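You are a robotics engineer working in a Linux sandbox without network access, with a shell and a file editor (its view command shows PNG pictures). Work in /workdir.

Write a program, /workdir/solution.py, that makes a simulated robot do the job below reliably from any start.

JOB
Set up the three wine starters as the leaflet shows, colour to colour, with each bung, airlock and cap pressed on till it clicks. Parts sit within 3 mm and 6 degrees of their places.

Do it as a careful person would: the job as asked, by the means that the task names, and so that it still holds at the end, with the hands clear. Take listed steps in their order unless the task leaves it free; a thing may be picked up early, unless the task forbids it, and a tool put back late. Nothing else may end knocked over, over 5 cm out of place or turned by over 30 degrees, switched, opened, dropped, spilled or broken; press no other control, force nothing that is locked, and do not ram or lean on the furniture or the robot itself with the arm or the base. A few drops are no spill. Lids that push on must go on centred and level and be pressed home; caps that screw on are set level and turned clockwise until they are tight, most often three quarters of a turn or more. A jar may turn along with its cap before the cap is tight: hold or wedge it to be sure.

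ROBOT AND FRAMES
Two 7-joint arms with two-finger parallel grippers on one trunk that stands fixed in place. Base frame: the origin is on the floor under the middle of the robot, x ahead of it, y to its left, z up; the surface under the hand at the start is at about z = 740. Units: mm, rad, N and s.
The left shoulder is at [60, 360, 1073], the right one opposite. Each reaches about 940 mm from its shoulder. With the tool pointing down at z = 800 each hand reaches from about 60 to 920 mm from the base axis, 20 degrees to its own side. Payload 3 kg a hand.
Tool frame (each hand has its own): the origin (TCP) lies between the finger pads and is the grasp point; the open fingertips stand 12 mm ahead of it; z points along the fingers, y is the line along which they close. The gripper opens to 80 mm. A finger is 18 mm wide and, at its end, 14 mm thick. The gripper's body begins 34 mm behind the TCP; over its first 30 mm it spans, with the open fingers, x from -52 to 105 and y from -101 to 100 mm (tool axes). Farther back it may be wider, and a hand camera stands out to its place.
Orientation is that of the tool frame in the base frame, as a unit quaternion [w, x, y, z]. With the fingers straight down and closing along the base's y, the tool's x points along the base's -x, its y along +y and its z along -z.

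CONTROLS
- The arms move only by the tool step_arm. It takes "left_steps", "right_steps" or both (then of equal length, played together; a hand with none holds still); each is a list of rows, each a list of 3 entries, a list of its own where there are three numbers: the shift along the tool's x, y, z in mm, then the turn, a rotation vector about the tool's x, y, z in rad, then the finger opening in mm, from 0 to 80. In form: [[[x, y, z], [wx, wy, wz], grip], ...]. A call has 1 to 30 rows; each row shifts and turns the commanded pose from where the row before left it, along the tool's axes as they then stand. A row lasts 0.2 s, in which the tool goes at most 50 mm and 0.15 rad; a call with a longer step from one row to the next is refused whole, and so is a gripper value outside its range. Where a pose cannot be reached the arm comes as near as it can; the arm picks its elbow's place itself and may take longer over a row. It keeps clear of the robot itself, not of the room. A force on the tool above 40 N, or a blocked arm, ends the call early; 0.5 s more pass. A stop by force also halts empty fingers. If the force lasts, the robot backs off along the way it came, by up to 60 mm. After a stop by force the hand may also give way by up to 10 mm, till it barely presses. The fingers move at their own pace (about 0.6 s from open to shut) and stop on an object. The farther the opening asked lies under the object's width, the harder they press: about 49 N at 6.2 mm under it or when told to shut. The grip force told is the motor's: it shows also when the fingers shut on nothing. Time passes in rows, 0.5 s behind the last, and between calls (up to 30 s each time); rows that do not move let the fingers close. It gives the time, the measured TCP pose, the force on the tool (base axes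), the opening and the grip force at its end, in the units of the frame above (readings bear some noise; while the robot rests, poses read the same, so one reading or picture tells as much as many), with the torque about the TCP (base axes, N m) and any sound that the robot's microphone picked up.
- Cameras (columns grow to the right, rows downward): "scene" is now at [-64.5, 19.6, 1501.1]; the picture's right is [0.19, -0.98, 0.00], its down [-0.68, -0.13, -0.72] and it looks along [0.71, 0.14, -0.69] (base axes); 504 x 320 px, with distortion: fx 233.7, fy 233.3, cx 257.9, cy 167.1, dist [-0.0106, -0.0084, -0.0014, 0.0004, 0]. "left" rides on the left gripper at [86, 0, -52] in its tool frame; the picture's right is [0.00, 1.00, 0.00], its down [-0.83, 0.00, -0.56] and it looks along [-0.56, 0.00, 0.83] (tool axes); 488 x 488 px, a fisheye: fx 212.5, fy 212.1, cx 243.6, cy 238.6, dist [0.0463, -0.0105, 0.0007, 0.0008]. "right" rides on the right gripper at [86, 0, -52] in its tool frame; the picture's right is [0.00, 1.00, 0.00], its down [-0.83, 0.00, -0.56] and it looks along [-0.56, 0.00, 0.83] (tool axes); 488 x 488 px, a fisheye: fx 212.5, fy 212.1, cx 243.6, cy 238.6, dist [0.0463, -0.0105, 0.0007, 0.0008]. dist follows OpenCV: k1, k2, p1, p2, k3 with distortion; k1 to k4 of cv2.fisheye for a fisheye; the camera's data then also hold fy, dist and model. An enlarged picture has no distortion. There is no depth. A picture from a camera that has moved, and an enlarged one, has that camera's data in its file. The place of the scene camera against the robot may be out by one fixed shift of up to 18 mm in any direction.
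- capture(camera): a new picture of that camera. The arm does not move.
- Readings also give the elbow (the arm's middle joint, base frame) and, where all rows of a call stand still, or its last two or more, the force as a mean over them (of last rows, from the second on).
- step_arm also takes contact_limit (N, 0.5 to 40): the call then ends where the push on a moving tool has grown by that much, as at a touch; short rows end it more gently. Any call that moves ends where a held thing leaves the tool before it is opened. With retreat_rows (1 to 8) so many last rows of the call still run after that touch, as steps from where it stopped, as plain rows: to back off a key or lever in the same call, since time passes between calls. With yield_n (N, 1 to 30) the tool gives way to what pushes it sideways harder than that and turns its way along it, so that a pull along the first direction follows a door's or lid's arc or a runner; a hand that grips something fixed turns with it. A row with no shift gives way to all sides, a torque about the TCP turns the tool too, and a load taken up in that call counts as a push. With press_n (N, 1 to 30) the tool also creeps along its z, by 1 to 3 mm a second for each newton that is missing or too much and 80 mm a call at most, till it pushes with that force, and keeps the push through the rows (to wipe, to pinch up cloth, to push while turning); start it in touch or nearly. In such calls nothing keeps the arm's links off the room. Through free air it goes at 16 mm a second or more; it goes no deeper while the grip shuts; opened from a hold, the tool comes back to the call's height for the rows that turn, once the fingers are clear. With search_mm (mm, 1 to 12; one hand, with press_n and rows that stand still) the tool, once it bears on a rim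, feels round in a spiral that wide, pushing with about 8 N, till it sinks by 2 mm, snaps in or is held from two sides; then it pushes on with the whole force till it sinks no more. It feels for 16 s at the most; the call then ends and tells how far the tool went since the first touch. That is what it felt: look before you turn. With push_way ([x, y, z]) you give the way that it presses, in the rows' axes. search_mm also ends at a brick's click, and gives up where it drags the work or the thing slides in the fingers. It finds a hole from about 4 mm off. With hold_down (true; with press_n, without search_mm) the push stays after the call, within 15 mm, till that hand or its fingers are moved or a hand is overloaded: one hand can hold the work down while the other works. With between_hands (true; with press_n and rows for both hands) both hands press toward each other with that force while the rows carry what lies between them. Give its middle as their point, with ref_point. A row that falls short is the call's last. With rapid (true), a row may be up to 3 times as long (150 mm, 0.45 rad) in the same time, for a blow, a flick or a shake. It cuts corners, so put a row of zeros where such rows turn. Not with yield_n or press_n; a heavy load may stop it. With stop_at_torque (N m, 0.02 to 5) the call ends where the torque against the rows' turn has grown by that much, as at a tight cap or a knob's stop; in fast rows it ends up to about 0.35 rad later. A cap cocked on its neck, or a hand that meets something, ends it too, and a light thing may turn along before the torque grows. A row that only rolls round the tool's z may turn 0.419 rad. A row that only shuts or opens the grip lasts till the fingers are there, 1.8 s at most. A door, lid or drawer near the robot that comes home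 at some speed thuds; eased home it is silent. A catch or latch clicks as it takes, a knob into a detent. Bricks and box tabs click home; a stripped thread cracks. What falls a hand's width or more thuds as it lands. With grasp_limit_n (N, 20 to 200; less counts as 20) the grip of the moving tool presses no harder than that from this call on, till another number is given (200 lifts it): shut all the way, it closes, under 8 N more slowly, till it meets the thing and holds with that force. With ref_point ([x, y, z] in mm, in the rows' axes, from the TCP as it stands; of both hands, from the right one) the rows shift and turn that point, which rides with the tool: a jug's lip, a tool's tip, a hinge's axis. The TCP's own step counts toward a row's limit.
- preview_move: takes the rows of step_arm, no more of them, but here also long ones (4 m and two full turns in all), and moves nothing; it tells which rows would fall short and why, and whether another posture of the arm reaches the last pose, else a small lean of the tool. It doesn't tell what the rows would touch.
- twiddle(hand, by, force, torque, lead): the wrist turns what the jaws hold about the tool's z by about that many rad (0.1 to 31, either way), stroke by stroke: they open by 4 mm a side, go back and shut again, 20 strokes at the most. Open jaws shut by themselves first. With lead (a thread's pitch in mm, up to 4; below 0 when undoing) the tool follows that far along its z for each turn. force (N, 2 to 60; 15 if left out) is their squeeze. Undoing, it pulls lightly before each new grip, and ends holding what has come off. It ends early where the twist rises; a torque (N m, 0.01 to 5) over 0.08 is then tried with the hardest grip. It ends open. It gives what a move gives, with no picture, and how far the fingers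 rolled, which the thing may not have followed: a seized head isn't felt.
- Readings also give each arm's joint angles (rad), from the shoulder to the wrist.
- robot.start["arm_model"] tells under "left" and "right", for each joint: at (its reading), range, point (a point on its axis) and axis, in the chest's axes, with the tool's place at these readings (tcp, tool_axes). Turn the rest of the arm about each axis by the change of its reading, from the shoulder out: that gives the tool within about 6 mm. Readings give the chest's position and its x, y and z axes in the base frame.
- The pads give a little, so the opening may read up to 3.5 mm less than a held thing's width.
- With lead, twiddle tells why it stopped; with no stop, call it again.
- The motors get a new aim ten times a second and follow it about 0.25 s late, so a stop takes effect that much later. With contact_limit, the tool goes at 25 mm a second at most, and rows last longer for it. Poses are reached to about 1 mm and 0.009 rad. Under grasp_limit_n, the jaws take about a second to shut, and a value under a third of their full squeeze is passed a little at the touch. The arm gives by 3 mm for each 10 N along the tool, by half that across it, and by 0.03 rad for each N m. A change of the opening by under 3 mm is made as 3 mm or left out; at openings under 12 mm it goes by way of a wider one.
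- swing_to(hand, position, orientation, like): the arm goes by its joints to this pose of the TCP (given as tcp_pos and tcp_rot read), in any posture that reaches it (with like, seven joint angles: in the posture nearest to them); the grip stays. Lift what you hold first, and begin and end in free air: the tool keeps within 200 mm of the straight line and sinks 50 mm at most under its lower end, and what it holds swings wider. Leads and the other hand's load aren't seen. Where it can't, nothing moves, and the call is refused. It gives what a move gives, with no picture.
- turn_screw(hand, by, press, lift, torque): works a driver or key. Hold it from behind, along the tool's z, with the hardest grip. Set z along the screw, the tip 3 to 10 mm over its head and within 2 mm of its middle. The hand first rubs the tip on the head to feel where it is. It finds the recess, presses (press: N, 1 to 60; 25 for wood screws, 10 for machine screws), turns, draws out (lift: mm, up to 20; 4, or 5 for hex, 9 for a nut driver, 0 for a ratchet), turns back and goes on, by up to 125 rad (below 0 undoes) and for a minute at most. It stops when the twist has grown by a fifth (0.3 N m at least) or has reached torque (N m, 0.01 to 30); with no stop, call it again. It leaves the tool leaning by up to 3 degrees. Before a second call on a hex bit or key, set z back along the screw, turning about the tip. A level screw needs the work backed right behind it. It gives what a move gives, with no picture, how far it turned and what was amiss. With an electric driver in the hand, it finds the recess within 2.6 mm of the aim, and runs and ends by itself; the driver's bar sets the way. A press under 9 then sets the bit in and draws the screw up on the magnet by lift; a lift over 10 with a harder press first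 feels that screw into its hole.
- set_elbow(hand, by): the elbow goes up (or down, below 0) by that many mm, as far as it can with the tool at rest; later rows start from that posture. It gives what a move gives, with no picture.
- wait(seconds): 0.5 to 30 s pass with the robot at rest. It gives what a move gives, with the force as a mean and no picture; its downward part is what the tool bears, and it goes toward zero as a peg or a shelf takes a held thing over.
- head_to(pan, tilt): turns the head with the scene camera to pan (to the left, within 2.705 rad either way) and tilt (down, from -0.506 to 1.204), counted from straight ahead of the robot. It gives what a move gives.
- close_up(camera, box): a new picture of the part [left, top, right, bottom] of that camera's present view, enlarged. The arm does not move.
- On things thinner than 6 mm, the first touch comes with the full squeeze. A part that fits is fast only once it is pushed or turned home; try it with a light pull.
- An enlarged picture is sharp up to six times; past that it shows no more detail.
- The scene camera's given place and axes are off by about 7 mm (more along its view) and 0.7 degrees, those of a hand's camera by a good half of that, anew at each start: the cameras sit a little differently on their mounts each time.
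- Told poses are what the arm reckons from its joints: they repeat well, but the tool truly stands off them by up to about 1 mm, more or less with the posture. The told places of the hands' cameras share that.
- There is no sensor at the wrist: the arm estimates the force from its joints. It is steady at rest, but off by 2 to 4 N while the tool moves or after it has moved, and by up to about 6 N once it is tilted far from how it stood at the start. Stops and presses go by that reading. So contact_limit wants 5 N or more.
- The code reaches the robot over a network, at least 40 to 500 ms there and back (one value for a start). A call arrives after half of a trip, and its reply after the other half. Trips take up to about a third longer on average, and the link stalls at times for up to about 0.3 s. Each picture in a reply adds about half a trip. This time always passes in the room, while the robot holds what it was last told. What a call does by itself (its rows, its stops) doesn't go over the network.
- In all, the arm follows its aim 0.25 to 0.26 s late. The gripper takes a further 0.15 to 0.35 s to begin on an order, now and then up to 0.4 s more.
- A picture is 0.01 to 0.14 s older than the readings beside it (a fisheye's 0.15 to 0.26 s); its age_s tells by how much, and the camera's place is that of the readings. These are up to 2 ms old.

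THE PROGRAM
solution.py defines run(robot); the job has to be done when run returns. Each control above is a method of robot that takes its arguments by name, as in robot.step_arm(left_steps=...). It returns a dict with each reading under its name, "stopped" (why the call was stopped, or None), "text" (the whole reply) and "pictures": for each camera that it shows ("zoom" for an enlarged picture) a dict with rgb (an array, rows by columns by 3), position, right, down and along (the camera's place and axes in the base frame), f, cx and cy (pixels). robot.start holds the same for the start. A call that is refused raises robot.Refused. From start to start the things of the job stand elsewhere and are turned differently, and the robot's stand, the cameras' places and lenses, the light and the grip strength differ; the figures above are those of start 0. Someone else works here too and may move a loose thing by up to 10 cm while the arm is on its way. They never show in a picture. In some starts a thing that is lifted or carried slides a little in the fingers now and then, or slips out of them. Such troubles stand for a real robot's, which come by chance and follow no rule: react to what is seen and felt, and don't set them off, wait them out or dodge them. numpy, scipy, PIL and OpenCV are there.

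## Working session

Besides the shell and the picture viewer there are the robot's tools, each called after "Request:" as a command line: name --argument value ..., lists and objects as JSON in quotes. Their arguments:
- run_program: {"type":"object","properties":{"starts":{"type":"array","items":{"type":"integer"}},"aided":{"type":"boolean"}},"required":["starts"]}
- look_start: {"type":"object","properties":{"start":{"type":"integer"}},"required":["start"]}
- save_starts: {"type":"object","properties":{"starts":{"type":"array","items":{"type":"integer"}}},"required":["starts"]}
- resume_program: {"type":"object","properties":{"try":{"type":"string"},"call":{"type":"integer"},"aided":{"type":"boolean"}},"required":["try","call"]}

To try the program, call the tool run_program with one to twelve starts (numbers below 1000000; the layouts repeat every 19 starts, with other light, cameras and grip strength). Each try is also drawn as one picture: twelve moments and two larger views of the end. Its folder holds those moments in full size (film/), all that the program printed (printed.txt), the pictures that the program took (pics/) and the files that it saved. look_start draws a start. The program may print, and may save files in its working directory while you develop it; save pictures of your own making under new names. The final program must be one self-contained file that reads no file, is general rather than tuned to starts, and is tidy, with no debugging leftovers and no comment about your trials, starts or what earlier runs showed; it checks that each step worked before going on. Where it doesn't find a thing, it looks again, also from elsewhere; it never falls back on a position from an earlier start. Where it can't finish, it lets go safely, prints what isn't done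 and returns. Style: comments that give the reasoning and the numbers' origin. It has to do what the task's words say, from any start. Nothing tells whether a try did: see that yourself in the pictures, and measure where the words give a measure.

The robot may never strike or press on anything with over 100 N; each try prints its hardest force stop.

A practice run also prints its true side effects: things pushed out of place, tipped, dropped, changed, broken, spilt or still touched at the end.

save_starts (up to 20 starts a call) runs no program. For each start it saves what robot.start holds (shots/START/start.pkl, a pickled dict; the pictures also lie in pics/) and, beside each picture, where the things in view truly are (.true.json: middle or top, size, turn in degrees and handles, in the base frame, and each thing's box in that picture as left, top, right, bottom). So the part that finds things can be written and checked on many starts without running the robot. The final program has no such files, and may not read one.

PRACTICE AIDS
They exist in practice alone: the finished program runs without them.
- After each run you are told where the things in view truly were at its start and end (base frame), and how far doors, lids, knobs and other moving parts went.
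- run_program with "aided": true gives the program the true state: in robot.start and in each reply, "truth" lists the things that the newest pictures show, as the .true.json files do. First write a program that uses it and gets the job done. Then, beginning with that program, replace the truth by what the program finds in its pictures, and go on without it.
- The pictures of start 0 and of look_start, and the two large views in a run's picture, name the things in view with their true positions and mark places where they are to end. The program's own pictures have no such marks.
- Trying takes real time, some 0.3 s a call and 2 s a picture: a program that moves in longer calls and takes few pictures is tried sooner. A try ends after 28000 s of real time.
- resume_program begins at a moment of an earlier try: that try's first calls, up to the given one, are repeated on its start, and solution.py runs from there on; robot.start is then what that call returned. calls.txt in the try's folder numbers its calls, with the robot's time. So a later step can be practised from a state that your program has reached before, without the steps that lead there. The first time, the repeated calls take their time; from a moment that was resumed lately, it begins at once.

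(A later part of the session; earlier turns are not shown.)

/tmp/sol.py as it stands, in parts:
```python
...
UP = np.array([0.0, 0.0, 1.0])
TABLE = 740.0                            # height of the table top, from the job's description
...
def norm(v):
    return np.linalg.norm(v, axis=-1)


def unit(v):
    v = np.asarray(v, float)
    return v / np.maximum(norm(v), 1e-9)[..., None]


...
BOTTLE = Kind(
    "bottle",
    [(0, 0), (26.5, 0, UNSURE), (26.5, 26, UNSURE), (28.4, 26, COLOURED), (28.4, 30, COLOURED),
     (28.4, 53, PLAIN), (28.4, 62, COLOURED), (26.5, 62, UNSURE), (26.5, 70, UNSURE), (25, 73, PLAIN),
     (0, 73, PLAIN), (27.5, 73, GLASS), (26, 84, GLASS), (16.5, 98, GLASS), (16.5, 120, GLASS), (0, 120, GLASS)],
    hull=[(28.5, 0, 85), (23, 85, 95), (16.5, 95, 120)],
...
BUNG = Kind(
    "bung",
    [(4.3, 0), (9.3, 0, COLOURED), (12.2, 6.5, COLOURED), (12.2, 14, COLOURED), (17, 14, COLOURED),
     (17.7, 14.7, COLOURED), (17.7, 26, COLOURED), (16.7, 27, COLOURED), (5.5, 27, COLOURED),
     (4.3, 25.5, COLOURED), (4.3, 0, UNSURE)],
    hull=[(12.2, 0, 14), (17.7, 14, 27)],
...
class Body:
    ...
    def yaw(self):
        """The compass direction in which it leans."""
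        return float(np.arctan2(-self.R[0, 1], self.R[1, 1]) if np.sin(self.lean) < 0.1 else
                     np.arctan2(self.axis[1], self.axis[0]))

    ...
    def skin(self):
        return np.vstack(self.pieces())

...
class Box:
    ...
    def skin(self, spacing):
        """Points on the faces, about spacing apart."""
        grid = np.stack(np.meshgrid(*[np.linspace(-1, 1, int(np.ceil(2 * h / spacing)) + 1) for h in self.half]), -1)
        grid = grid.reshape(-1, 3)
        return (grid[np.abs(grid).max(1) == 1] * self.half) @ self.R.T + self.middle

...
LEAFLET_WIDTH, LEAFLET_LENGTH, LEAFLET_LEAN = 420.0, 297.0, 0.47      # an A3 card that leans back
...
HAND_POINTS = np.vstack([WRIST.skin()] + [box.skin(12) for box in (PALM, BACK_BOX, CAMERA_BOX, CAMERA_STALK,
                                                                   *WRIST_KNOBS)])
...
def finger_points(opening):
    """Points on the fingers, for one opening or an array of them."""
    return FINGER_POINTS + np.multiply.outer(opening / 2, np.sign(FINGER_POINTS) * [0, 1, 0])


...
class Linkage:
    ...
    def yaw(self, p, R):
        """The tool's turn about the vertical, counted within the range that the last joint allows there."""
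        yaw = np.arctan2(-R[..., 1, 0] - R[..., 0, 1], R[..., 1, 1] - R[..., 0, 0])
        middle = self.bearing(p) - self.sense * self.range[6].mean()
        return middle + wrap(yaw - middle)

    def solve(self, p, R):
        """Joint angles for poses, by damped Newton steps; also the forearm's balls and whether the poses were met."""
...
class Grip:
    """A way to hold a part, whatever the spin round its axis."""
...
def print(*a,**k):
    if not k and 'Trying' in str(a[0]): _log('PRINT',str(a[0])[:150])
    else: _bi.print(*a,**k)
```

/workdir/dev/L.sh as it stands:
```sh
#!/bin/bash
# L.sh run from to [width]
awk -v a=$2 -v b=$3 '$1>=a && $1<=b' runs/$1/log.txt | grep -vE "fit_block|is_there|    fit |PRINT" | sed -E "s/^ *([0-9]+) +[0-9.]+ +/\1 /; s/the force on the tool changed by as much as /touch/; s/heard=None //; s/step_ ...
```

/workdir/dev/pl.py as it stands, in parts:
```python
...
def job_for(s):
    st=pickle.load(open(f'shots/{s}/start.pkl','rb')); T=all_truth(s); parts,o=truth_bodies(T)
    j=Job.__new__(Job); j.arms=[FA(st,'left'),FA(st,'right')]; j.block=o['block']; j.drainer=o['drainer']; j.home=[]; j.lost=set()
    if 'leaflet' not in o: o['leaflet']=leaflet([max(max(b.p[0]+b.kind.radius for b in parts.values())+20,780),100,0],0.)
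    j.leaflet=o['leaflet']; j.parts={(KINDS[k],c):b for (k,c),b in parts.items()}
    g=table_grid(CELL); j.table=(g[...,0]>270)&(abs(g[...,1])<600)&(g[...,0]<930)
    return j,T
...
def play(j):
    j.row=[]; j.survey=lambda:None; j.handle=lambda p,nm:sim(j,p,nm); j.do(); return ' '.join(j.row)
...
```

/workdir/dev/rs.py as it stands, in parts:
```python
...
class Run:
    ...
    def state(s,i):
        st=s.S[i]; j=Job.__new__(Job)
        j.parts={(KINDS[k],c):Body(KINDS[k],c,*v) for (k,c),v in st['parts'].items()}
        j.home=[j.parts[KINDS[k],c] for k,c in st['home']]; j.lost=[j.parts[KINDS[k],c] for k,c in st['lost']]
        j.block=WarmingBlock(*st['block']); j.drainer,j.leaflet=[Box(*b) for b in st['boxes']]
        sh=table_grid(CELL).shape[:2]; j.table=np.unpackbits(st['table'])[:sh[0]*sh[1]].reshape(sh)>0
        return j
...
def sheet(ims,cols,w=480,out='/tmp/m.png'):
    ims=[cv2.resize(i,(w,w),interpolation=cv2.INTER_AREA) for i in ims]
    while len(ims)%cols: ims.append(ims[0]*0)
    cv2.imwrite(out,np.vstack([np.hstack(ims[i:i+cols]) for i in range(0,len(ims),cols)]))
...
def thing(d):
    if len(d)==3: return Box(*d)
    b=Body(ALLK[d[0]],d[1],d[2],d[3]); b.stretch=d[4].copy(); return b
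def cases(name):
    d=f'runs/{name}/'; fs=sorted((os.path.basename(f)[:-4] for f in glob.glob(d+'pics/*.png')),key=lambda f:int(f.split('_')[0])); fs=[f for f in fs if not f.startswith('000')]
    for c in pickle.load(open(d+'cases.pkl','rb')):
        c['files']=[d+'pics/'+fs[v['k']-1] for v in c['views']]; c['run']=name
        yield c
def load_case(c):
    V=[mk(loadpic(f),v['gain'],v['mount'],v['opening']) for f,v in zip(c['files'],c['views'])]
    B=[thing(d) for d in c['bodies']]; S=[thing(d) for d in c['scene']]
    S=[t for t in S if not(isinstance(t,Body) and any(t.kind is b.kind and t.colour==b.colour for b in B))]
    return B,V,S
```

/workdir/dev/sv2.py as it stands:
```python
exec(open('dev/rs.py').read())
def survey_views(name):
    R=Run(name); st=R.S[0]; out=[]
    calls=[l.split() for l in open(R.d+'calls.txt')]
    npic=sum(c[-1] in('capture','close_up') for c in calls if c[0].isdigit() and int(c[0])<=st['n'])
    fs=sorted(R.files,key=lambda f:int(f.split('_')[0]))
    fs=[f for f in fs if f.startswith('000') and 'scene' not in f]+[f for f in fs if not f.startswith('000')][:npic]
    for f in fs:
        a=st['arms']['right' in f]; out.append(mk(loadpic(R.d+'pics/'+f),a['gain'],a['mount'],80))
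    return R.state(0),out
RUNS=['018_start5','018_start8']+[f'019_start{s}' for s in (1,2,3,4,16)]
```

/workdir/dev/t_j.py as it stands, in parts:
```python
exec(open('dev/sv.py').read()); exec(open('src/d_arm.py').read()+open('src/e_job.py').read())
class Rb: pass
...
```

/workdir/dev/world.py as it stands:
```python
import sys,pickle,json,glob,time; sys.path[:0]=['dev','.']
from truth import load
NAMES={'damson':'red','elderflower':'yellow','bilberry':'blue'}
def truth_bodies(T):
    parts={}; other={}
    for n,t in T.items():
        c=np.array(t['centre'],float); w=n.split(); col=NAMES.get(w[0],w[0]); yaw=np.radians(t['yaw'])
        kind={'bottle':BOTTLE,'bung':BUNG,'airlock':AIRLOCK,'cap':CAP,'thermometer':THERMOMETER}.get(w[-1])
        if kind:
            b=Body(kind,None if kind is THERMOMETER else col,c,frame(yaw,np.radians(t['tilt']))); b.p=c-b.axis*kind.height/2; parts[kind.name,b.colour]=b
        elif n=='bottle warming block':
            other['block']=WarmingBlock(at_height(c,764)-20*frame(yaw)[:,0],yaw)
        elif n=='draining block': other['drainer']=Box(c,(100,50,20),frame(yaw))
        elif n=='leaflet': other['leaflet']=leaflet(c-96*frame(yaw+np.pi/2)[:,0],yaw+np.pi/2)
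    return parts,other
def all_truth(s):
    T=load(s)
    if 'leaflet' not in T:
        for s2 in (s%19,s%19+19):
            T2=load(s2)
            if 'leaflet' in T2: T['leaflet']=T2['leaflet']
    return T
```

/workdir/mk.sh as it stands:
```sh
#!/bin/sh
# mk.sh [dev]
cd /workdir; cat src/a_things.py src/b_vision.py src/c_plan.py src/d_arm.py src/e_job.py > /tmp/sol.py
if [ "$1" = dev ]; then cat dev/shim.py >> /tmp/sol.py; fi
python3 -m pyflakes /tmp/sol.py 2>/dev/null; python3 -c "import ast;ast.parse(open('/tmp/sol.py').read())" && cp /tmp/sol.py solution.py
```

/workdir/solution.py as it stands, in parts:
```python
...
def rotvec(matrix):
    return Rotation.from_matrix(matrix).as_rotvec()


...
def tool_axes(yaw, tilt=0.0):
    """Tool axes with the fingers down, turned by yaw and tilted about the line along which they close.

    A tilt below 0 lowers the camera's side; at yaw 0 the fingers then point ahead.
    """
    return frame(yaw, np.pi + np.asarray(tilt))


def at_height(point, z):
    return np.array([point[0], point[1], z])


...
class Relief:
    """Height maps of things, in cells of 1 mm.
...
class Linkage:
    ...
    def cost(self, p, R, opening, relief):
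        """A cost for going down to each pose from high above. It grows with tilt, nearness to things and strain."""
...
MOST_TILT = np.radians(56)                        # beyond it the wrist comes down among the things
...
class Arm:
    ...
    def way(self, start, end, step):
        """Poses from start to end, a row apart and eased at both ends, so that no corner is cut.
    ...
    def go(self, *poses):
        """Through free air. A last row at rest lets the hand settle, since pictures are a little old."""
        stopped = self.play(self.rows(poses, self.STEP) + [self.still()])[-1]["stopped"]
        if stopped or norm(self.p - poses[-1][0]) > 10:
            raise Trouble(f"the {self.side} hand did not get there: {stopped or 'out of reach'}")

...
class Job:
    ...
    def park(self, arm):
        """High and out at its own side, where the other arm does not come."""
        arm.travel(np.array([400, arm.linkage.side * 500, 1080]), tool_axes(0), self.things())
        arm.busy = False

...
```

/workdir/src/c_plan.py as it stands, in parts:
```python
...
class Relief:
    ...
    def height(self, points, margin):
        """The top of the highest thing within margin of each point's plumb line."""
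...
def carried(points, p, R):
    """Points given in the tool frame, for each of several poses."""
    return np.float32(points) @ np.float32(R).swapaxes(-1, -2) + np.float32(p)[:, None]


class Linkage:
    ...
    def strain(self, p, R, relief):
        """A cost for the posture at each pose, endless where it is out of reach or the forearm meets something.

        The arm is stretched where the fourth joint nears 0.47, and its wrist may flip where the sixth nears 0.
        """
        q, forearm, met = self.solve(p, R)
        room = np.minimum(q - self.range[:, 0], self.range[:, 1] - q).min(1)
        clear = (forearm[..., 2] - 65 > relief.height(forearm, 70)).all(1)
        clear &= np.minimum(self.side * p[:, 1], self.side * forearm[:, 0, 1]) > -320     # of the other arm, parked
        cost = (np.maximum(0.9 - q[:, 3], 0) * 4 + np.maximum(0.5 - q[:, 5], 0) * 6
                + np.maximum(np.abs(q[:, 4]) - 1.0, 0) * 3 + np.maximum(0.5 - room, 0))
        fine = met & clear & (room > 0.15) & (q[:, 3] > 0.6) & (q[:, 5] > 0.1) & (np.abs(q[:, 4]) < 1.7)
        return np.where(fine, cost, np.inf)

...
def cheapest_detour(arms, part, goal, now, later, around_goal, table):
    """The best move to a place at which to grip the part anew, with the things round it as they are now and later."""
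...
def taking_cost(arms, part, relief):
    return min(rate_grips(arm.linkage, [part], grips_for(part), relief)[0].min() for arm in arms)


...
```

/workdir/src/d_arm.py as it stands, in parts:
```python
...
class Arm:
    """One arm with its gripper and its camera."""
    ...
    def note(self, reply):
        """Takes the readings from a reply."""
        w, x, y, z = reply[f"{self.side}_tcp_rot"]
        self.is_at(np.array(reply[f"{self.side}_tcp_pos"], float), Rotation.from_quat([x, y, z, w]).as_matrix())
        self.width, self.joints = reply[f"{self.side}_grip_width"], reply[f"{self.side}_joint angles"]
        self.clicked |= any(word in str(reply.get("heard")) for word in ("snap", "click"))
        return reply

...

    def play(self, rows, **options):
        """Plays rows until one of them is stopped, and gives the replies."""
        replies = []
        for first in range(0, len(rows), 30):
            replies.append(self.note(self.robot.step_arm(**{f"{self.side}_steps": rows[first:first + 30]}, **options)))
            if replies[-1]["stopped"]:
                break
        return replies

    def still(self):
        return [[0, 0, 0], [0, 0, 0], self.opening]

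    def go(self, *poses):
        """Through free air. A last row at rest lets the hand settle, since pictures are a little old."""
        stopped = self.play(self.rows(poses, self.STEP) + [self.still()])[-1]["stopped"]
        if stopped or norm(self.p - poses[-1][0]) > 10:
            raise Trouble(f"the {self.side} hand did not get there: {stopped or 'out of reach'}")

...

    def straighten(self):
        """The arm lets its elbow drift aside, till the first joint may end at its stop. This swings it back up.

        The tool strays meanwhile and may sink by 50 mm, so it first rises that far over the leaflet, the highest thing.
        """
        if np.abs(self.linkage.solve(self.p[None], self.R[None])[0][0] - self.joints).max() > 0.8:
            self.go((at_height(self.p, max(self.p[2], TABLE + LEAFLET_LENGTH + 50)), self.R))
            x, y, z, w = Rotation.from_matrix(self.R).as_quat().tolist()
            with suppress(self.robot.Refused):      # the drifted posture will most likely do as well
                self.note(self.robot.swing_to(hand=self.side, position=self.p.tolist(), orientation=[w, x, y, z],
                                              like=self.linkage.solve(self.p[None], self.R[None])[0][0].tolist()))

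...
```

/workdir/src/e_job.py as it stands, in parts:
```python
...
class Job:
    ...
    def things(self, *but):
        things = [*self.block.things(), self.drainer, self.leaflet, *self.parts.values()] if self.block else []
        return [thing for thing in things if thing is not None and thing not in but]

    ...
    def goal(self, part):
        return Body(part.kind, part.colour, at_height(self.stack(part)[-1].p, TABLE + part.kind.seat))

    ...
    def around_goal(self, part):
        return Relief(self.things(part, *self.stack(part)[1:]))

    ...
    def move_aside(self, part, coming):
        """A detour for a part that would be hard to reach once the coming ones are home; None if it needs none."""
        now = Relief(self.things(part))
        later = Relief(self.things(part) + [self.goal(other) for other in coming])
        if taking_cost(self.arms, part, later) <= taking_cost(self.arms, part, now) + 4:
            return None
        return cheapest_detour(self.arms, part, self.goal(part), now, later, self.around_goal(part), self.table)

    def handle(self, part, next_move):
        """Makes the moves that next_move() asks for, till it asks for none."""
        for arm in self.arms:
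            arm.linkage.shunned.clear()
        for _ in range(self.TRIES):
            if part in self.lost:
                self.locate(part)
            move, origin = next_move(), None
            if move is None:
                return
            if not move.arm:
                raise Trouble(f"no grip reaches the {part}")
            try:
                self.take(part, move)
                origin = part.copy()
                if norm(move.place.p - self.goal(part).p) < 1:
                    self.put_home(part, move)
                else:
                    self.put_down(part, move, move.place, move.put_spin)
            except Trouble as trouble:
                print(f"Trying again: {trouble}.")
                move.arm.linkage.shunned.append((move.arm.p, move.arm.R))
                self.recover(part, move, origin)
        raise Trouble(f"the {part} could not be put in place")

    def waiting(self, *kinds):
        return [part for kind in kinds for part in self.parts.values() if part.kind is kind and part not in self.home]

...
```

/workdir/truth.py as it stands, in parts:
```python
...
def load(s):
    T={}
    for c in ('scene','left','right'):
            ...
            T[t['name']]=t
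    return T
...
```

```bash
cd /workdir && ./mk.sh && cat >> solution.py <<'E'

import pickle
def run(robot):
    job=Job(robot); out=[]; rng=np.random.default_rng(1); rel=Relief([])
    for arm in job.arms:
        arm.go((at_height(arm.p,1080),arm.R)); job.park(arm)
    arm=job.arms[0]; L=arm.linkage
    while len(out)<500:
        p=np.array([rng.uniform(260,850),rng.uniform(-330,650),rng.uniform(760,960)])
        R=tool_axes(rng.uniform(-np.pi,np.pi),rng.choice([-1,1])*rng.uniform(0,1)**.6*MOST_TILT)
        c=L.cost(p[None],R[None],np.array([40.]),rel)[0]
        if not np.isfinite(c): continue
        poses=[(at_height(p,1035),R),(p,R),(at_height(p,1035),R)]
        rows=[]; cur=(arm.p,arm.R); ends=[]
        for pose in poses:
            P,RR=arm.way(cur,pose,48.); idx=np.unique(np.linspace(-1,len(P)-1,9 if not ends else 5).round().astype(int))[1:]
            for k in idx:
                rows.append([((P[k]-cur[0])@cur[1]).tolist(),rotvec(cur[1].T@RR[k]).tolist(),80.]); cur=(P[k],RR[k])
            ends.append(len(rows))
        r=robot.preview_move(left_steps=rows)
        out.append(dict(p=p,R=R,c=c,ends=ends,r={k:v for k,v in r.items() if k!='pictures'}))
    pickle.dump(out,open('prev.pkl','wb'))
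E
```

```text
(no output)
```

Request:
run_program --starts '[0]' --aided true

```text
start 0: the program ran to its end; ended at 170 s after 506 calls; force stops 0; side effects: none; picture: runs/026_start0/film.png
truly, at the start (base frame, mm): bottle warming block middle [619.0, 134.0, 770.0], turned -93.0 degrees; damson starter bottle middle [839.0, 176.0, 800.0], turned -88.0 degrees; elderflower starter bottle middle [625.0, 453.0, 800.0], turned -47.0 degrees; bilberry starter bottle middle [736.0, 85.0, 800.0], turned 55.0 degrees; dial thermometer middle [803.0, -147.0, 764.0], turned -101.0 degrees; red bung middle [598.0, -184.0, 779.0], turned -63.0 degrees; red airlock middle [625.0, -112.0, 799.0], turned -63.0 degrees; red airlock cap middle [717.0, 250.0, 748.0], turned -77.0 degrees; yellow bung middle [551.0, -91.0, 779.0], turned -63.0 degrees; yellow airlock middle [648.0, -159.0, 799.0], turned -63.0 degrees; yellow airlock cap middle [810.0, 487.0, 748.0], turned 164.0 degrees; blue bung middle [575.0, -138.0, 779.0], turned -63.0 degrees; blue airlock middle [601.0, -66.0, 799.0], turned -63.0 degrees; blue airlock cap middle [786.0, 331.0, 748.0], turned -72.0 degrees; draining block middle [612.0, -148.0, 760.0], turned -63.0 degrees
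truly, at the end (base frame, mm): bottle warming block middle [619.0, 134.0, 770.0], turned -93.0 degrees; damson starter bottle middle [839.0, 176.0, 800.0], turned -88.0 degrees; elderflower starter bottle middle [625.0, 453.0, 800.0], turned -47.0 degrees; bilberry starter bottle middle [736.0, 85.0, 800.0], turned 55.0 degrees; dial thermometer middle [803.0, -147.0, 764.0], turned -101.0 degrees; red bung middle [598.0, -184.0, 779.0], turned -63.0 degrees; red airlock middle [625.0, -112.0, 799.0], turned -63.0 degrees; red airlock cap middle [717.0, 250.0, 748.0], turned -77.0 degrees; yellow bung middle [551.0, -91.0, 779.0], turned -63.0 degrees; yellow airlock middle [648.0, -159.0, 799.0], turned -63.0 degrees; yellow airlock cap middle [810.0, 487.0, 748.0], turned 164.0 degrees; blue bung middle [575.0, -138.0, 779.0], turned -63.0 degrees; blue airlock middle [601.0, -66.0, 799.0], turned -63.0 degrees; blue airlock cap middle [786.0, 331.0, 748.0], turned -72.0 degrees
```

```bash
cd /workdir && cat > /tmp/p1.py <<'E'
__name__='x'
exec(open('dev/pl.py').read())
import collections,re
D=pickle.load(open('runs/026_start0/prev.pkl','rb'))
print(D[0]['r'].keys())
C=collections.Counter(re.sub(r'-?[\d.]+','#',d['r']['text'])[:330] for d in D)
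for t,n in C.most_common(6): print(n,t)
E
python3 /tmp/p1.py
```

```text
dict_keys(['stopped', 'text', 'every row is in reach', 'truth'])
495 every row is in reach
3 left hand would fall short: row #, #, #, #, #, #, #, #, # (row #: the arm would meet the other arm; short by # mm and # rad; no clear posture reaches the last pose from here; it does with the tool turned by [#, #, #] rad about the base axes)
1 left hand would fall short: row #, #, #, # (row #: the arm would meet the other arm; short by # mm and # rad; no clear posture reaches the last pose from here; it does with the tool turned by [#, #, #] rad about the base axes)
1 left hand would fall short: row # (row #: the arm would meet the other arm; short by # mm and # rad; another posture of the arm reaches the last pose)
```

```bash
cd /workdir && cat > /tmp/p1.py <<'E'
__name__='x'
exec(open('dev/pl.py').read())
D=pickle.load(open('runs/026_start0/prev.pkl','rb'))
j,T=job_for(0); L=j.arms[0].linkage; LR=j.arms[1].linkage
def show(L,p,R):
    for z in (p[2],1035):
        q,f,m=L.solve(at_height(p,z)[None],R[None]); print('   z',round(z),q[0],'wrist',f[0,0].round(),'ball',f[0,2].round(),m[0])
for d in D:
    if 'short' in d['r']['text']:
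        print(d['p'].round(),'z axis',d['R'][:,2],round(d['c'],1),d['r']['text'][22:130]); show(L,d['p'],d['R'])
Q=lambda w,x,y,z:Rotation.from_quat([x,y,z,w]).as_matrix()
print('52'); show(L,np.array([667.4,-83.4,899.4]),Q(-0.162,0.693,0.644,0.281))
print('47'); show(L,np.array([580.5,-202.9,947.6]),Q(-0.178,0.82,0.388,0.382))
print('50'); show(L,np.array([311.7,-287.5,894.9]),Q(-0.081,0.918,0.256,0.291))
print('48'); show(LR,np.array([307.9,238.8,919.2]),Q(0.171,0.766,-0.574,0.233))
print('55'); show(LR,np.array([295.9,67.3,993.8]),Q(0.161,0.832,-0.304,0.435))
print(L.range.T)
E
python3 /tmp/p1.py
```

```text
[ 415. -318.  940.] z axis [ 0.46  0.1  -0.88] 0.4 hort: row 8, 9, 10, 11, 12, 13, 14, 15, 16 (row 8: the arm would meet the other arm; short by 49.0 mm and 0.
   z 940 [ 1.18  0.79  0.    1.27 -0.56  1.06 -1.47] wrist [ 309. -251. 1127.] ball [ 243. -258. 1092.] True
   z 1035 [ 1.19  0.71  0.    1.18 -0.52  1.21 -1.56] wrist [ 302. -252. 1218.] ball [ 237. -265. 1183.] True
[ 375. -239.  874.] z axis [-0.07  0.39 -0.92] 0.8 hort: row 8, 9, 10, 11, 12, 13, 14, 15, 16 (row 8: the arm would meet the other arm; short by 10.0 mm and 0.
   z 874 [ 1.12  0.89  0.    1.17 -0.11  1.48 -3.39] wrist [ 355. -247. 1098.] ball [ 286. -276. 1090.] True
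   z 1035 [ 1.12  0.79  0.    0.93 -0.11  1.81 -3.42] wrist [ 353. -249. 1259.] ball [ 285. -280. 1250.] True
[ 343. -303.  955.] z axis [ 0.16  0.03 -0.99] 0.0 hort: row 8, 9, 15, 16 (row 8: the arm would meet the other arm; short by 6.0 mm and 0.017 rad; no clear pos
   z 955 [ 1.2   0.63  0.    1.46 -0.19  1.03 -1.65] wrist [ 286. -225. 1158.] ball [ 215. -245. 1146.] True
   z 1035 [ 1.21  0.56  0.    1.37 -0.18  1.19 -1.68] wrist [ 284. -226. 1238.] ball [ 213. -248. 1225.] True
[ 260. -299.  772.] z axis [-0.28  0.34 -0.9 ] 1.4 hort: row 8, 9, 10, 11, 12, 13, 14, 15, 16 (row 8: the arm would meet the other arm; short by 52.0 mm and 0.
   z 772 [ 1.23  1.16  0.    0.96  0.15  1.45 -2.84] wrist [ 290. -294.  995.] ball [ 222. -324. 1004.] True
   z 1035 [ 1.22  0.96  0.    0.64  0.16  1.97 -2.77] wrist [ 295. -292. 1257.] ball [ 226. -317. 1269.] True
[ 321. -211.  781.] z axis [ 0.4   0.52 -0.76] 0.8 hort: row 10 (row 10: the arm would meet the other arm; short by 52.0 mm and 0.0 rad; another posture of the
   z 781 [ 1.3   0.91  0.    1.46 -0.58  1.29 -0.62] wrist [ 231. -243.  984.] ball [ 162. -232.  956.] True
   z 1035 [ 1.32  0.55  0.    1.41 -0.55  1.65 -0.83] wrist [ 215. -242. 1231.] ball [ 149. -244. 1195.] True
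52
   z 899 [ 0.79  1.25  0.    0.54 -0.58  1.68 -0.82] wrist [ 567. -149. 1090.] ball [ 516. -187. 1050.] True
   z 1035 [ 0.79  1.03  0.    0.62 -0.58  1.79 -0.9 ] wrist [ 548. -145. 1215.] ball [ 506. -190. 1173.] False
47
   z 948 [ 1.03  1.24  0.    0.52 -0.81  1.7  -1.2 ] wrist [ 429. -256. 1105.] ball [ 380. -274. 1052.] True
   z 1035 [ 1.04  1.2   0.    0.4  -0.84  1.81 -1.32] wrist [ 421. -252. 1186.] ball [ 375. -275. 1131.] False
50
   z 895 [ 1.34  0.77  0.    1.4  -0.62  1.25 -0.97] wrist [ 207. -266. 1093.] ball [ 141. -256. 1057.] True
   z 1035 [ 1.36  0.62  0.    1.3  -0.58  1.46 -1.11] wrist [ 197. -265. 1227.] ball [ 132. -265. 1188.] True
48
   z 919 [ 1.28  0.8   0.    1.25 -0.31  1.6  -0.51] wrist [ 252.  275. 1134.] ball [ 180.  285. 1113.] True
   z 1035 [ 1.29  0.72  0.    1.09 -0.32  1.83 -0.57] wrist [ 246.  276. 1248.] ball [ 176.  291. 1225.] True
55
   z 994 [ 1.36  0.19  0.    2.12 -0.81  1.47 -0.71] wrist [ 158.  109. 1167.] ball [ 100.   84. 1127.] True
   z 1035 [ 1.37  0.13  0.    2.1  -0.8   1.54 -0.77] wrist [ 154.  108. 1205.] ball [  97.   86. 1163.] True
[[-2.86 -1.73 -2.86  0.1  -2.86 -0.58 -3.65]
 [ 2.86  1.73  2.86  3.04  2.86  3.12  2.08]]
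```

```bash
cd /workdir && cat > /tmp/p2.py <<'E'
__name__='x'
exec(open('dev/pl.py').read())
j0,T=job_for(14); L=j0.arms[0].linkage
r=Run('025_start52'); j=r.state(1); b=j.parts[BUNG,'blue']
g=Grip(tool_axes(0,np.radians(45)),30.8,36); p,R=g.pose(b,np.radians(240)); print(p,R[:,2])
for z in (p[2],850,900,960,1035,1087):
    q,f,m=L.solve(at_height(p,z)[None],R[None]); print('   z',round(z),q[0],'wrist',f[0,0].round(),m[0])
E
python3 /tmp/p2.py; sed -n '28,41p' runs/025_start52/calls.txt | cut -c1-200; grep -E "^ +(2[89]|3[0-9]) " runs/025_start52/log.txt | grep -E "swing|fit|is_there" | cut -c1-200
```

```text
[668.82 -91.02 796.8 ] [ 0.35  0.61 -0.71]
   z 797 [ 0.81  1.31  0.    0.73 -0.75  1.43 -1.04] wrist [ 546. -153.  975.] True
   z 850 [ 0.81  1.18  0.    0.84 -0.75  1.45 -1.06] wrist [ 545. -153. 1027.] True
   z 900 [ 0.82  1.09  0.    0.87 -0.75  1.49 -1.09] wrist [ 542. -154. 1075.] True
   z 960 [ 0.82  1.02  0.    0.85 -0.74  1.56 -1.15] wrist [ 539. -156. 1132.] True
   z 1035 [ 0.83  1.    0.    0.71 -0.75  1.68 -1.25] wrist [ 533. -159. 1201.] True
   z 1087 [ 0.84  1.08  0.    0.45 -0.77  1.82 -1.37] wrist [ 525. -161. 1245.] True
28 46.9 s capture
29 66.1 s step_arm
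30 67.1 s step_arm
31 73.0 s step_arm
32 74.6 s step_arm
33 74.6 s capture
34 74.7 s close_up
35 75.8 s step_arm
36 79.4 s step_arm
37 80.6 s step_arm
38 83.2 s step_arm
39 84.8 s step_arm
40 88.8 s step_arm
41 95.4 s step_arm
  28   46.9     fit_block 0.95 1776 moved [ 1.7 -0.   0. ]
  34   74.6     fit blue bung [ 1. 95.] moved [0.8 1.2 0. ] 0.0
  34   74.6     is_there blue bung 0.7 
```

```bash
cd /workdir && grep -l "fell short\|fall short" runs/*/printed.txt runs/*/log.txt 2>/dev/null | head -3; ./mk.sh && cat >> solution.py <<'E'

def run(robot):
    def s(rows):
        r=robot.step_arm(left_steps=rows); print(r['left_tcp_pos'],r['left_tcp_rot'],r['stopped'],[l[:300] for l in r['text'].split('\n') if ':' not in l[:45] or 'short' in l])
    s([[[0,0,-45],[0,0,0],80]]*3)
    s([[[-45,0,0],[0,0,0],80]]*12)
    s([[[0,0,0],[0,0,0],80]])
    s([[[45,0,0],[0,0,0],80]]*2)
    s([[[-45,0,0],[0,0,0],80]]*6+[[[45,0,0],[0,0,0],80]]*6)
E
cat > /tmp/p3.py <<'E'
__name__='x'
exec(open('dev/pl.py').read())
D=pickle.load(open('runs/026_start0/prev.pkl','rb'))
j,T=job_for(0); L=j.arms[0].linkage
rows=[]
for d in D:
    q,f,m=L.solve(np.array([d['p'],at_height(d['p'],1035)]),np.array([d['R']]*2))
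    x,y=f[...,:5,0],f[...,:5,1]
    rows.append(((x-1.2*np.maximum(-y-100,0))[y<200].min(initial=999),'short' in d['r']['text'],q[:,3].min()))
rows.sort(); print([(round(a),'X' if b else '') for a,b,c in rows[:45]])
E
python3 /tmp/p3.py
```

```text
runs/005_start0/printed.txt
runs/014_start8/printed.txt
[(-47, 'X'), (-24, 'X'), (-7, ''), (-3, ''), (27, ''), (36, 'X'), (39, 'X'), (55, ''), (59, ''), (63, ''), (69, 'X'), (70, ''), (85, ''), (92, ''), (95, ''), (97, ''), (104, ''), (116, ''), (123, ''), (127, ''), (143, ''), (144, ''), (148, ''), (152, ''), (156, ''), (157, ''), (157, ''), (159, ''), (160, ''), (160, ''), (161, ''), (163, ''), (163, ''), (167, ''), (169, ''), (170, ''), (175, ''), (176, ''), (178, ''), (179, ''), (180, ''), (182, ''), (183, ''), (184, ''), (187, '')]
```

Request:
run_program --starts '[0]' --aided true

```text
start 0: the program ran to its end; ended at 10 s after 5 calls; force stops 0; side effects: none; picture: runs/027_start0/film.png
truly, at the start (base frame, mm): bottle warming block middle [619.0, 134.0, 770.0], turned -93.0 degrees; damson starter bottle middle [839.0, 176.0, 800.0], turned -88.0 degrees; elderflower starter bottle middle [625.0, 453.0, 800.0], turned -47.0 degrees; bilberry starter bottle middle [736.0, 85.0, 800.0], turned 55.0 degrees; dial thermometer middle [803.0, -147.0, 764.0], turned -101.0 degrees; red bung middle [598.0, -184.0, 779.0], turned -63.0 degrees; red airlock middle [625.0, -112.0, 799.0], turned -63.0 degrees; red airlock cap middle [717.0, 250.0, 748.0], turned -77.0 degrees; yellow bung middle [551.0, -91.0, 779.0], turned -63.0 degrees; yellow airlock middle [648.0, -159.0, 799.0], turned -63.0 degrees; yellow airlock cap middle [810.0, 487.0, 748.0], turned 164.0 degrees; blue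 bung middle [575.0, -138.0, 779.0], turned -63.0 degrees; blue airlock middle [601.0, -66.0, 799.0], turned -63.0 degrees; blue airlock cap middle [786.0, 331.0, 748.0], turned -72.0 degrees; draining block middle [612.0, -148.0, 760.0], turned -63.0 degrees
truly, at the end (base frame, mm): bottle warming block middle [619.0, 134.0, 770.0], turned -93.0 degrees; damson starter bottle middle [839.0, 176.0, 800.0], turned -88.0 degrees; elderflower starter bottle middle [625.0, 453.0, 800.0], turned -47.0 degrees; bilberry starter bottle middle [736.0, 85.0, 800.0], turned 55.0 degrees; dial thermometer middle [803.0, -147.0, 764.0], turned -101.0 degrees; red bung middle [598.0, -184.0, 779.0], turned -63.0 degrees; red airlock middle [625.0, -112.0, 799.0], turned -63.0 degrees; red airlock cap middle [717.0, 250.0, 748.0], turned -77.0 degrees; yellow bung middle [551.0, -91.0, 779.0], turned -63.0 degrees; yellow airlock middle [648.0, -159.0, 799.0], turned -63.0 degrees; yellow airlock cap middle [810.0, 487.0, 748.0], turned 164.0 degrees; blue bung middle [575.0, -138.0, 779.0], turned -63.0 degrees; blue airlock middle [601.0, -66.0, 799.0], turned -63.0 degrees; blue airlock cap middle [786.0, 331.0, 748.0], turned -72.0 degrees; draining block middle [612.0, -148.0, 760.0], turned -63.0 degrees
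[496.3, 188.7, 1202.4] [0.002, 0.0, 1.0, 0.0] None ["left joints allow a turn about the tool's z of: [4.189, -1.745]"]
[764.1, 188.3, 1201.0] [0.0, 0.0, 1.0, 0.0] None ['left hand out of reach, approached as far as the arm can: row 7 (row 7: the arm is stretched; short by 47.0 mm and 0.0 rad)', "left joints allow a turn about the tool's z of: [3.84, -1.745]"]
[764.1, 188.3, 1200.8] [0.0, 0.0, 1.0, 0.0] None ["left joints allow a turn about the tool's z of: [3.84, -1.745]"]
[674.9, 188.3, 1200.6] [0.0, 0.0, 1.0, 0.0] None ["left joints allow a turn about the tool's z of: [4.014, -1.745]"]
[764.8, 188.8, 1200.0] [0.001, 0.0, 1.0, 0.0] None ['left hand out of reach, approached as far as the arm can: row 3 (row 3: the arm is stretched; short by 45.0 mm and 0.0 rad)', "left joints allow a turn about the tool's z of: [3.84, -1.745]"]
```

```bash
cd /workdir && python3 - <<'E'
p='src/c_plan.py'; s=open(p).read()
old=s[s.index("        clear &= np.minimum(self.side * p[:, 1]"):s.index("        fine = met & clear")]
new='''        # The forearm keeps in front of the trunk and, farther over, of the other arm, which is parked.
        ahead, over = forearm[:, :5, 0], -self.side * forearm[:, :5, 1]
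        clear &= ((over < -200) | (ahead > 150 + 1.2 * np.maximum(over - 100, 0))).all(1)
        clear &= np.maximum(-self.side * p[:, 1], over[:, 0]) < 320
        cost = (np.maximum(0.9 - q[:, 3], 0) * 6 + np.maximum(0.5 - q[:, 5], 0) * 6
                + np.maximum(np.abs(q[:, 4]) - 1.0, 0) * 3 + np.maximum(0.5 - room, 0))
'''
s=s.replace(old,new,1)
open(p,'w').write(s)

p='src/d_arm.py'; s=open(p).read()
old=s[s.index("    def play(self, rows"):s.index("    def still(self)")]
new='''    def play(self, rows, **options):
        """Plays rows till one of them is stopped or falls short, and then tells why."""
        for first in range(0, len(rows), 30):
            reply = self.note(self.robot.step_arm(**{f"{self.side}_steps": rows[first:first + 30]}, **options))
            if reply["stopped"] or "out of reach" in reply["text"]:
                return reply["stopped"]

'''
new='''    def play(self, rows, **options):
        """Plays rows till one of them is stopped or falls short; gives the reason for a stop."""
        for first in range(0, len(rows), 30):
            reply = self.note(self.robot.step_arm(**{f"{self.side}_steps": rows[first:first + 30]}, **options))
            if reply["stopped"] or "out of reach" in reply["text"]:
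                break
        return reply["stopped"]

'''
s=s.replace(old,new,1)
s=s.replace('''        stopped = self.play(self.rows(poses, self.STEP) + [self.still()])[-1]["stopped"]
        if stopped or norm(self.p - poses[-1][0]) > 10:
''','''        stopped, (p, R) = self.play(self.rows(poses, self.STEP) + [self.still()]), poses[-1]
        if stopped or norm(self.p - p) > 10 or norm(rotvec(self.R.T @ R)) > 0.1:
''',1)
old=s[s.index("    def straighten(self):"):]
new='''    def straighten(self, relief):
        """The arm lets its elbow drift aside, till the first joint may end at its stop. This swings it back up.

        The tool strays meanwhile and may sink by 50 mm, so it first rises that far over the leaflet, the highest thing.
        """
        high = at_height(self.p, max(self.p[2], TABLE + LEAFLET_LENGTH + 50))
        usual = self.linkage.solve(np.array([self.p, high]), np.array([self.R, self.R]))[0]
        if np.abs(usual[0] - self.joints).max() > 0.8 and self.linkage.strain(high[None], self.R[None], relief) < np.inf:
            with suppress(Trouble, self.robot.Refused):      # the drifted posture will most likely do as well
                self.go((high, self.R))
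                x, y, z, w = Rotation.from_matrix(self.R).as_quat().tolist()
                self.note(self.robot.swing_to(hand=self.side, position=self.p.tolist(), orientation=[w, x, y, z],
                                              like=usual[1].tolist()))

    def raised(self, poses, relief, highest):
        """A route, raised till the hand and its load pass 20 mm over things; and how much of it is out of reach."""
        points = [HAND_POINTS, finger_points(max(self.opening, self.width))]
        if self.load:
            points.append((self.load[0].skin() - self.p) @ self.R)
        legs = [(poses[0][0][None], poses[0][1][None])] + [self.way(a, b, 15.0) for a, b in zip(poses, poses[1:])]
        places, turns = (np.concatenate(column) for column in zip(*legs))
        points = carried(np.vstack(points), places * [1, 1, 0], turns)
        z = (np.maximum(relief.height(points, 15), highest) + 20 - points[..., 2]).max()
        places[:, 2] = np.maximum(places[:, 2], z)
        misses = np.isinf(self.linkage.strain(places, turns, relief)).sum()
        return misses, [(at_height(p, max(p[2], z)), R) for p, R in poses]

    def travel(self, p, R, things):
        """Up, across and down to a pose, above all parts and whatever else is there.

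        A tilted hand swings its wrist out as it turns. Where the arm cannot follow that, it turns nearer the shoulder.
        """
        relief = Relief(things)
        highest = max([TABLE + BOTTLE.height] + [t.skin()[:, 2].max() for t in things if isinstance(t, Body)])
        self.straighten(relief)
        start, end, shoulder = (self.p, self.R), (p, R), at_height(self.linkage.shoulder, TABLE)
        routes = [self.raised([start, end], relief, highest)]
        if routes[0][0]:
            outward = unit(at_height((self.p + p) / 2 - shoulder, 0))
            for spot in (shoulder + reach * way for reach in (400, 480, 560) for way in (outward, np.eye(3)[0])):
                routes.append(self.raised([start, (spot, self.R), (spot, R), end], relief, highest))
        self.go(*min(routes, key=lambda route: route[0])[1])
        if not self.load:
            self.straighten(relief)
        self.go(end)


'''
s=s.replace(old,new,1)
open(p,'w').write(s)

p='src/e_job.py'; s=open(p).read()
old=s[s.index("        now = Relief(self.things(part))\n        later ="):s.index("    def handle(self")]
new='''        others, arrivals = self.things(*self.waiting(part.kind)), [self.goal(other) for other in coming]
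        before, after = (taking_cost(self.arms, part, Relief(things)) for things in (others, others + arrivals))
        if after <= before + 4:
            return None
        now, later = Relief(self.things(part)), Relief(self.things(part) + arrivals)
        return cheapest_detour(self.arms, part, self.goal(part), now, later, self.around_goal(part), self.table)

'''
s=s.replace(old,new,1)
open(p,'w').write(s)
E
cat > /tmp/p4.py <<'E'
__name__='x'
exec(open('dev/pl.py').read())
j0,T=job_for(14)
def fake(side,p,R):
    a=Arm.__new__(Arm); a.linkage=j0.arms[side].linkage; a.p,a.R=p,R; a.load=None; a.opening=a.width=46.; a.straighten=lambda r:None
    a.go=lambda *ps:print('  go',[(q.round().tolist(),np.round(R[:,2],1).tolist()) for q,R in ps]); f=a.raised
    a.raised=lambda *x:(lambda r:(print('  miss',r[0],end=''),r)[1])(f(*x)); return a
for run,key,sp in (('025_start47','blue bung',(150,30,50)),('025_start50','blue bung',(200,0,45))):
    r=Run(run); i=next(i for i,s in enumerate(r.S) if key in s['what']); j=r.state(i); b=j.parts[BUNG,'blue']
    g=Grip(tool_axes(0,np.radians(sp[2])),30.8,36); a=fake(0,*g.pose(b,np.radians(sp[0]))); p,R=g.pose(j.goal(b),np.radians(sp[1])); t=time.time()
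    a.travel(p+34*UP,R,j.things(b)); print(time.time()-t)
E
python3 /tmp/p4.py; echo; dev/L.sh 025_start52 276 300; dev/L.sh 025_start45 361 480 150 | grep -v "lim=" | head -24
```

```text
  miss 15  miss 33  miss 49  miss 24  miss 48  miss 19  miss 46  go [([615.0, -306.0, 932.0], [0.7, -0.4, -0.6]), ([514.0, 0.0, 935.0], [-0.7, -0.4, -0.6])]
  go [([514.0, 0.0, 935.0], [-0.7, -0.4, -0.6])]
0.13344287872314453
  miss 8  miss 0  miss 15  miss 0  miss 15  miss 0  miss 12  go [([607.0, -160.0, 932.0], [0.7, 0.2, -0.7]), ([369.0, 107.0, 932.0], [0.7, 0.2, -0.7]), ([369.0, 107.0, 932.0], [-0.7, 0.0, -0.7]), ([560.0, 23.0, 935.0], [-0.7, 0.0, -0.7])]
  go [([560.0, 23.0, 935.0], [-0.7, 0.0, -0.7])]
0.08581089973449707

276 DROPPED blue cap {name: blue airlock cap, centre: [559.0, 209.0, 748.0], size: [37.0, 36.0, 16.0], yaw: -153.0, tilt: 180, foot_top_z: [740.0, 756.0], n: 276}
280 swing right from [0.035, 0.393, 0.939, 1.682, -0.332, 1.239, -1.223] to [0.834, 0.253, 0.005, 1.691, -0.005, 1.199, -1.431]
287 located blue cap [558.8 210.  748. ] lean 180.0 err [-0.2  1.   0. ] tilt 180 age 0 cpu 2
287 plan blue cap  inf cpu 2.7
287 plan red cap  0.32 left slant -5 h 14.7 w 37 spins [  0. 210.] to [525. -13. 944.] 0.0 cpu 0.4
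290 swing right from [0.593, -0.871, -0.824, 2.539, -0.618, 1.333, 0.145] to [-0.384, -0.569, -0.007, 2.583, -0.005, 1.126, -0.391]
300 taken [845.2 394.9 748. ] lean 0.0 err [-2.8 -0.1 -0. ] tilt 0 age 0 w 35.6
361 take TROUBLE the yellow cap is not where it was
377 located yellow cap [390.  217.4 748. ] lean 0.0 err [-1.  -0.6  0. ] tilt 0 age 0 cpu 3
377 plan yellow cap  0.0 right slant 0 h 14.0 w 37 spins [0. 0.] to [604.  57. 944.] 0.0 cpu 0.6
386 taken [389.  218.6 748. ] lean 0.0 err [-1.   0.6  0. ] tilt 0 age 0 w 36.2
390 DROPPED yellow cap {name: yellow airlock cap, centre: [445.0, 216.0, 748.0], size: [37.0, 36.0, 16.0], yaw: 116.0, tilt: 180, foot_top_z: [740.0, 
407 located yellow cap [445.4 215.7 748. ] lean 0.0 err [ 0.4 -0.3  0. ] tilt 180 age 0 cpu 3
407 plan yellow cap  0.0 right slant 0 h 14.0 w 37 spins [0. 0.] to [604.  57. 944.] 0.0 cpu 0.6
411 take TROUBLE the yellow cap is not where it was
419 located yellow cap [414.6 256.  748. ] lean 0.0 err [0.6 0.  0. ] tilt 180 age 0 cpu 2
419 plan yellow cap  0.0 right slant 0 h 14.0 w 37 spins [0. 0.] to [604.  57. 944.] 0.0 cpu 0.6
428 taken [414.5 255.5 748. ] lean 0.0 err [ 0.5  0.5 -0. ] tilt 180 age 0 w 36.2
433 aimed [604.5  56.6 982.8] lean 0.4 err [ 0.5 -0.4 -0.2] tilt 180 age 0  slid(tool) [ 0.1 -0.1 -0. ] REL ahead 1.1 across -0.0
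436 lowered False [604.7  57.  963. ] lean 0.2 err [ 0.7 -1.   0. ] tilt 180 age 0 over 11.0
440 aimed [606.8  56.3 983.8] lean 0.4 err [-0.2 -0.7 -0.2] tilt 180 age 0  slid(tool) [-0.6  0.1  0. ] REL ahead 0.3 across -0.3
443 lowered False [607.   56.7 962.9] lean 0.4 err [ 0.  -0.3 -0.1] tilt 180 age 0 over 10.9
450 aimed [602.5  56.5 983.5] lean 0.3 err [ 0.5 -1.5 -0.5] tilt 179 age 0  slid(tool) [ 0.2  1.  -0.4] REL ahead 1.0 across -1.1
453 lowered False [602.5  57.1 963.1] lean 0.2 err [ 0.5 -0.9  0.1] tilt 180 age 0 over 11.1
460 aimed [609.5  56.3 982.8] lean 0.4 err [ 0.5 -0.7 -0.2] tilt 179 age 0  slid(tool) [ 0.2  0.2 -0.1] REL ahead 1.7 across -0.4
463 lowered False [609.5  56.7 963. ] lean 0.2 err [ 0.5 -0.3  0. ] tilt 180 age 0 over 11.0
470 aimed [600.3  56.6 983.1] lean 0.3 err [ 0.3 -1.4  0.1] tilt 179 age 0  slid(tool) [0.2 0.9 0.1] REL ahead 2.1 across -1.1
473 lowered False [600.7  57.5 963.1] lean 0.1 err [-0.3 -0.5  0.1] tilt 180 age 0 over 11.1
474 put_home TROUBLE the yellow cap did not go into its place
478 lowered True [414.5 255.9 747.9] lean 0.0 err [-0.5 -1.1 -0.1] tilt 180 age 0 over -0.1
480 put [414.5 255.5 748. ] lean 0.0 err [-0.5 -1.5 -0. ] tilt 180 age 0
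```

```bash
cd /workdir && python3 - <<'E'
p='src/d_arm.py'; s=open(p).read()
old=s[s.index("        if routes[0][0]:"):s.index("        self.go(*min(routes")]
new='''        if routes[0][0]:
            untilted = [tool_axes(self.linkage.yaw(*pose)) for pose in (start, end)]
            outward = unit(at_height((self.p + p) / 2 - shoulder, 0))
            for spot in (shoulder + reach * way for reach in (560, 450) for way in (outward, np.eye(3)[0])):
                routes.append(self.raised([start, *((spot, axes) for axes in untilted), end], relief, highest))
'''
s=s.replace(old,new,1)
s=s.replace("Where the arm cannot follow that, it turns nearer the shoulder.","Where the arm cannot follow, it turns upright and nearer.")
open(p,'w').write(s)
E
python3 /tmp/p4.py | cut -c1-250; cat > /tmp/v5.py <<'E'
exec(open('dev/rs.py').read())
ims=[]
for run,ns,col in (('025_start45',(377,407,419),'yellow'),('025_start52',(287,),'blue')):
  for c in cases(run):
    if c['what']=='is' and c['n'] in ns and c['bodies'][0][0]=='cap':
        B,V,S=load_case(c)
        for v in V: ims.append(np.clip(v.rgb[:,:,::-1],0,255).astype(np.uint8)[122:366,122:366])
sheet(ims,4,330)
E
python3 /tmp/v5.py
```

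```text
  miss 15  miss 0  miss 14  miss 0  miss 12  go [([615.0, -306.0, 932.0], [0.7, -0.4, -0.6]), ([453.0, -39.0, 932.0], [-0.0, 0.0, -1.0]), ([453.0, -39.0, 932.0], [0.0, 0.0, -1.0]), ([514.0, 0.0, 935.0], [-0.7, -0.4, -0.6])]
  go [([514.0, 0.0, 935.0], [-0.7, -0.4, -0.6])]
0.09038305282592773
  miss 8  miss 0  miss 0  miss 0  miss 0  go [([607.0, -160.0, 932.0], [0.7, 0.2, -0.7]), ([493.0, 5.0, 932.0], [-0.0, -0.0, -1.0]), ([493.0, 5.0, 932.0], [0.0, 0.0, -1.0]), ([560.0, 23.0, 935.0], [-0.7, 0.0, -0.7])]
  go [([560.0, 23.0, 935.0], [-0.7, 0.0, -0.7])]
0.06740283966064453
```

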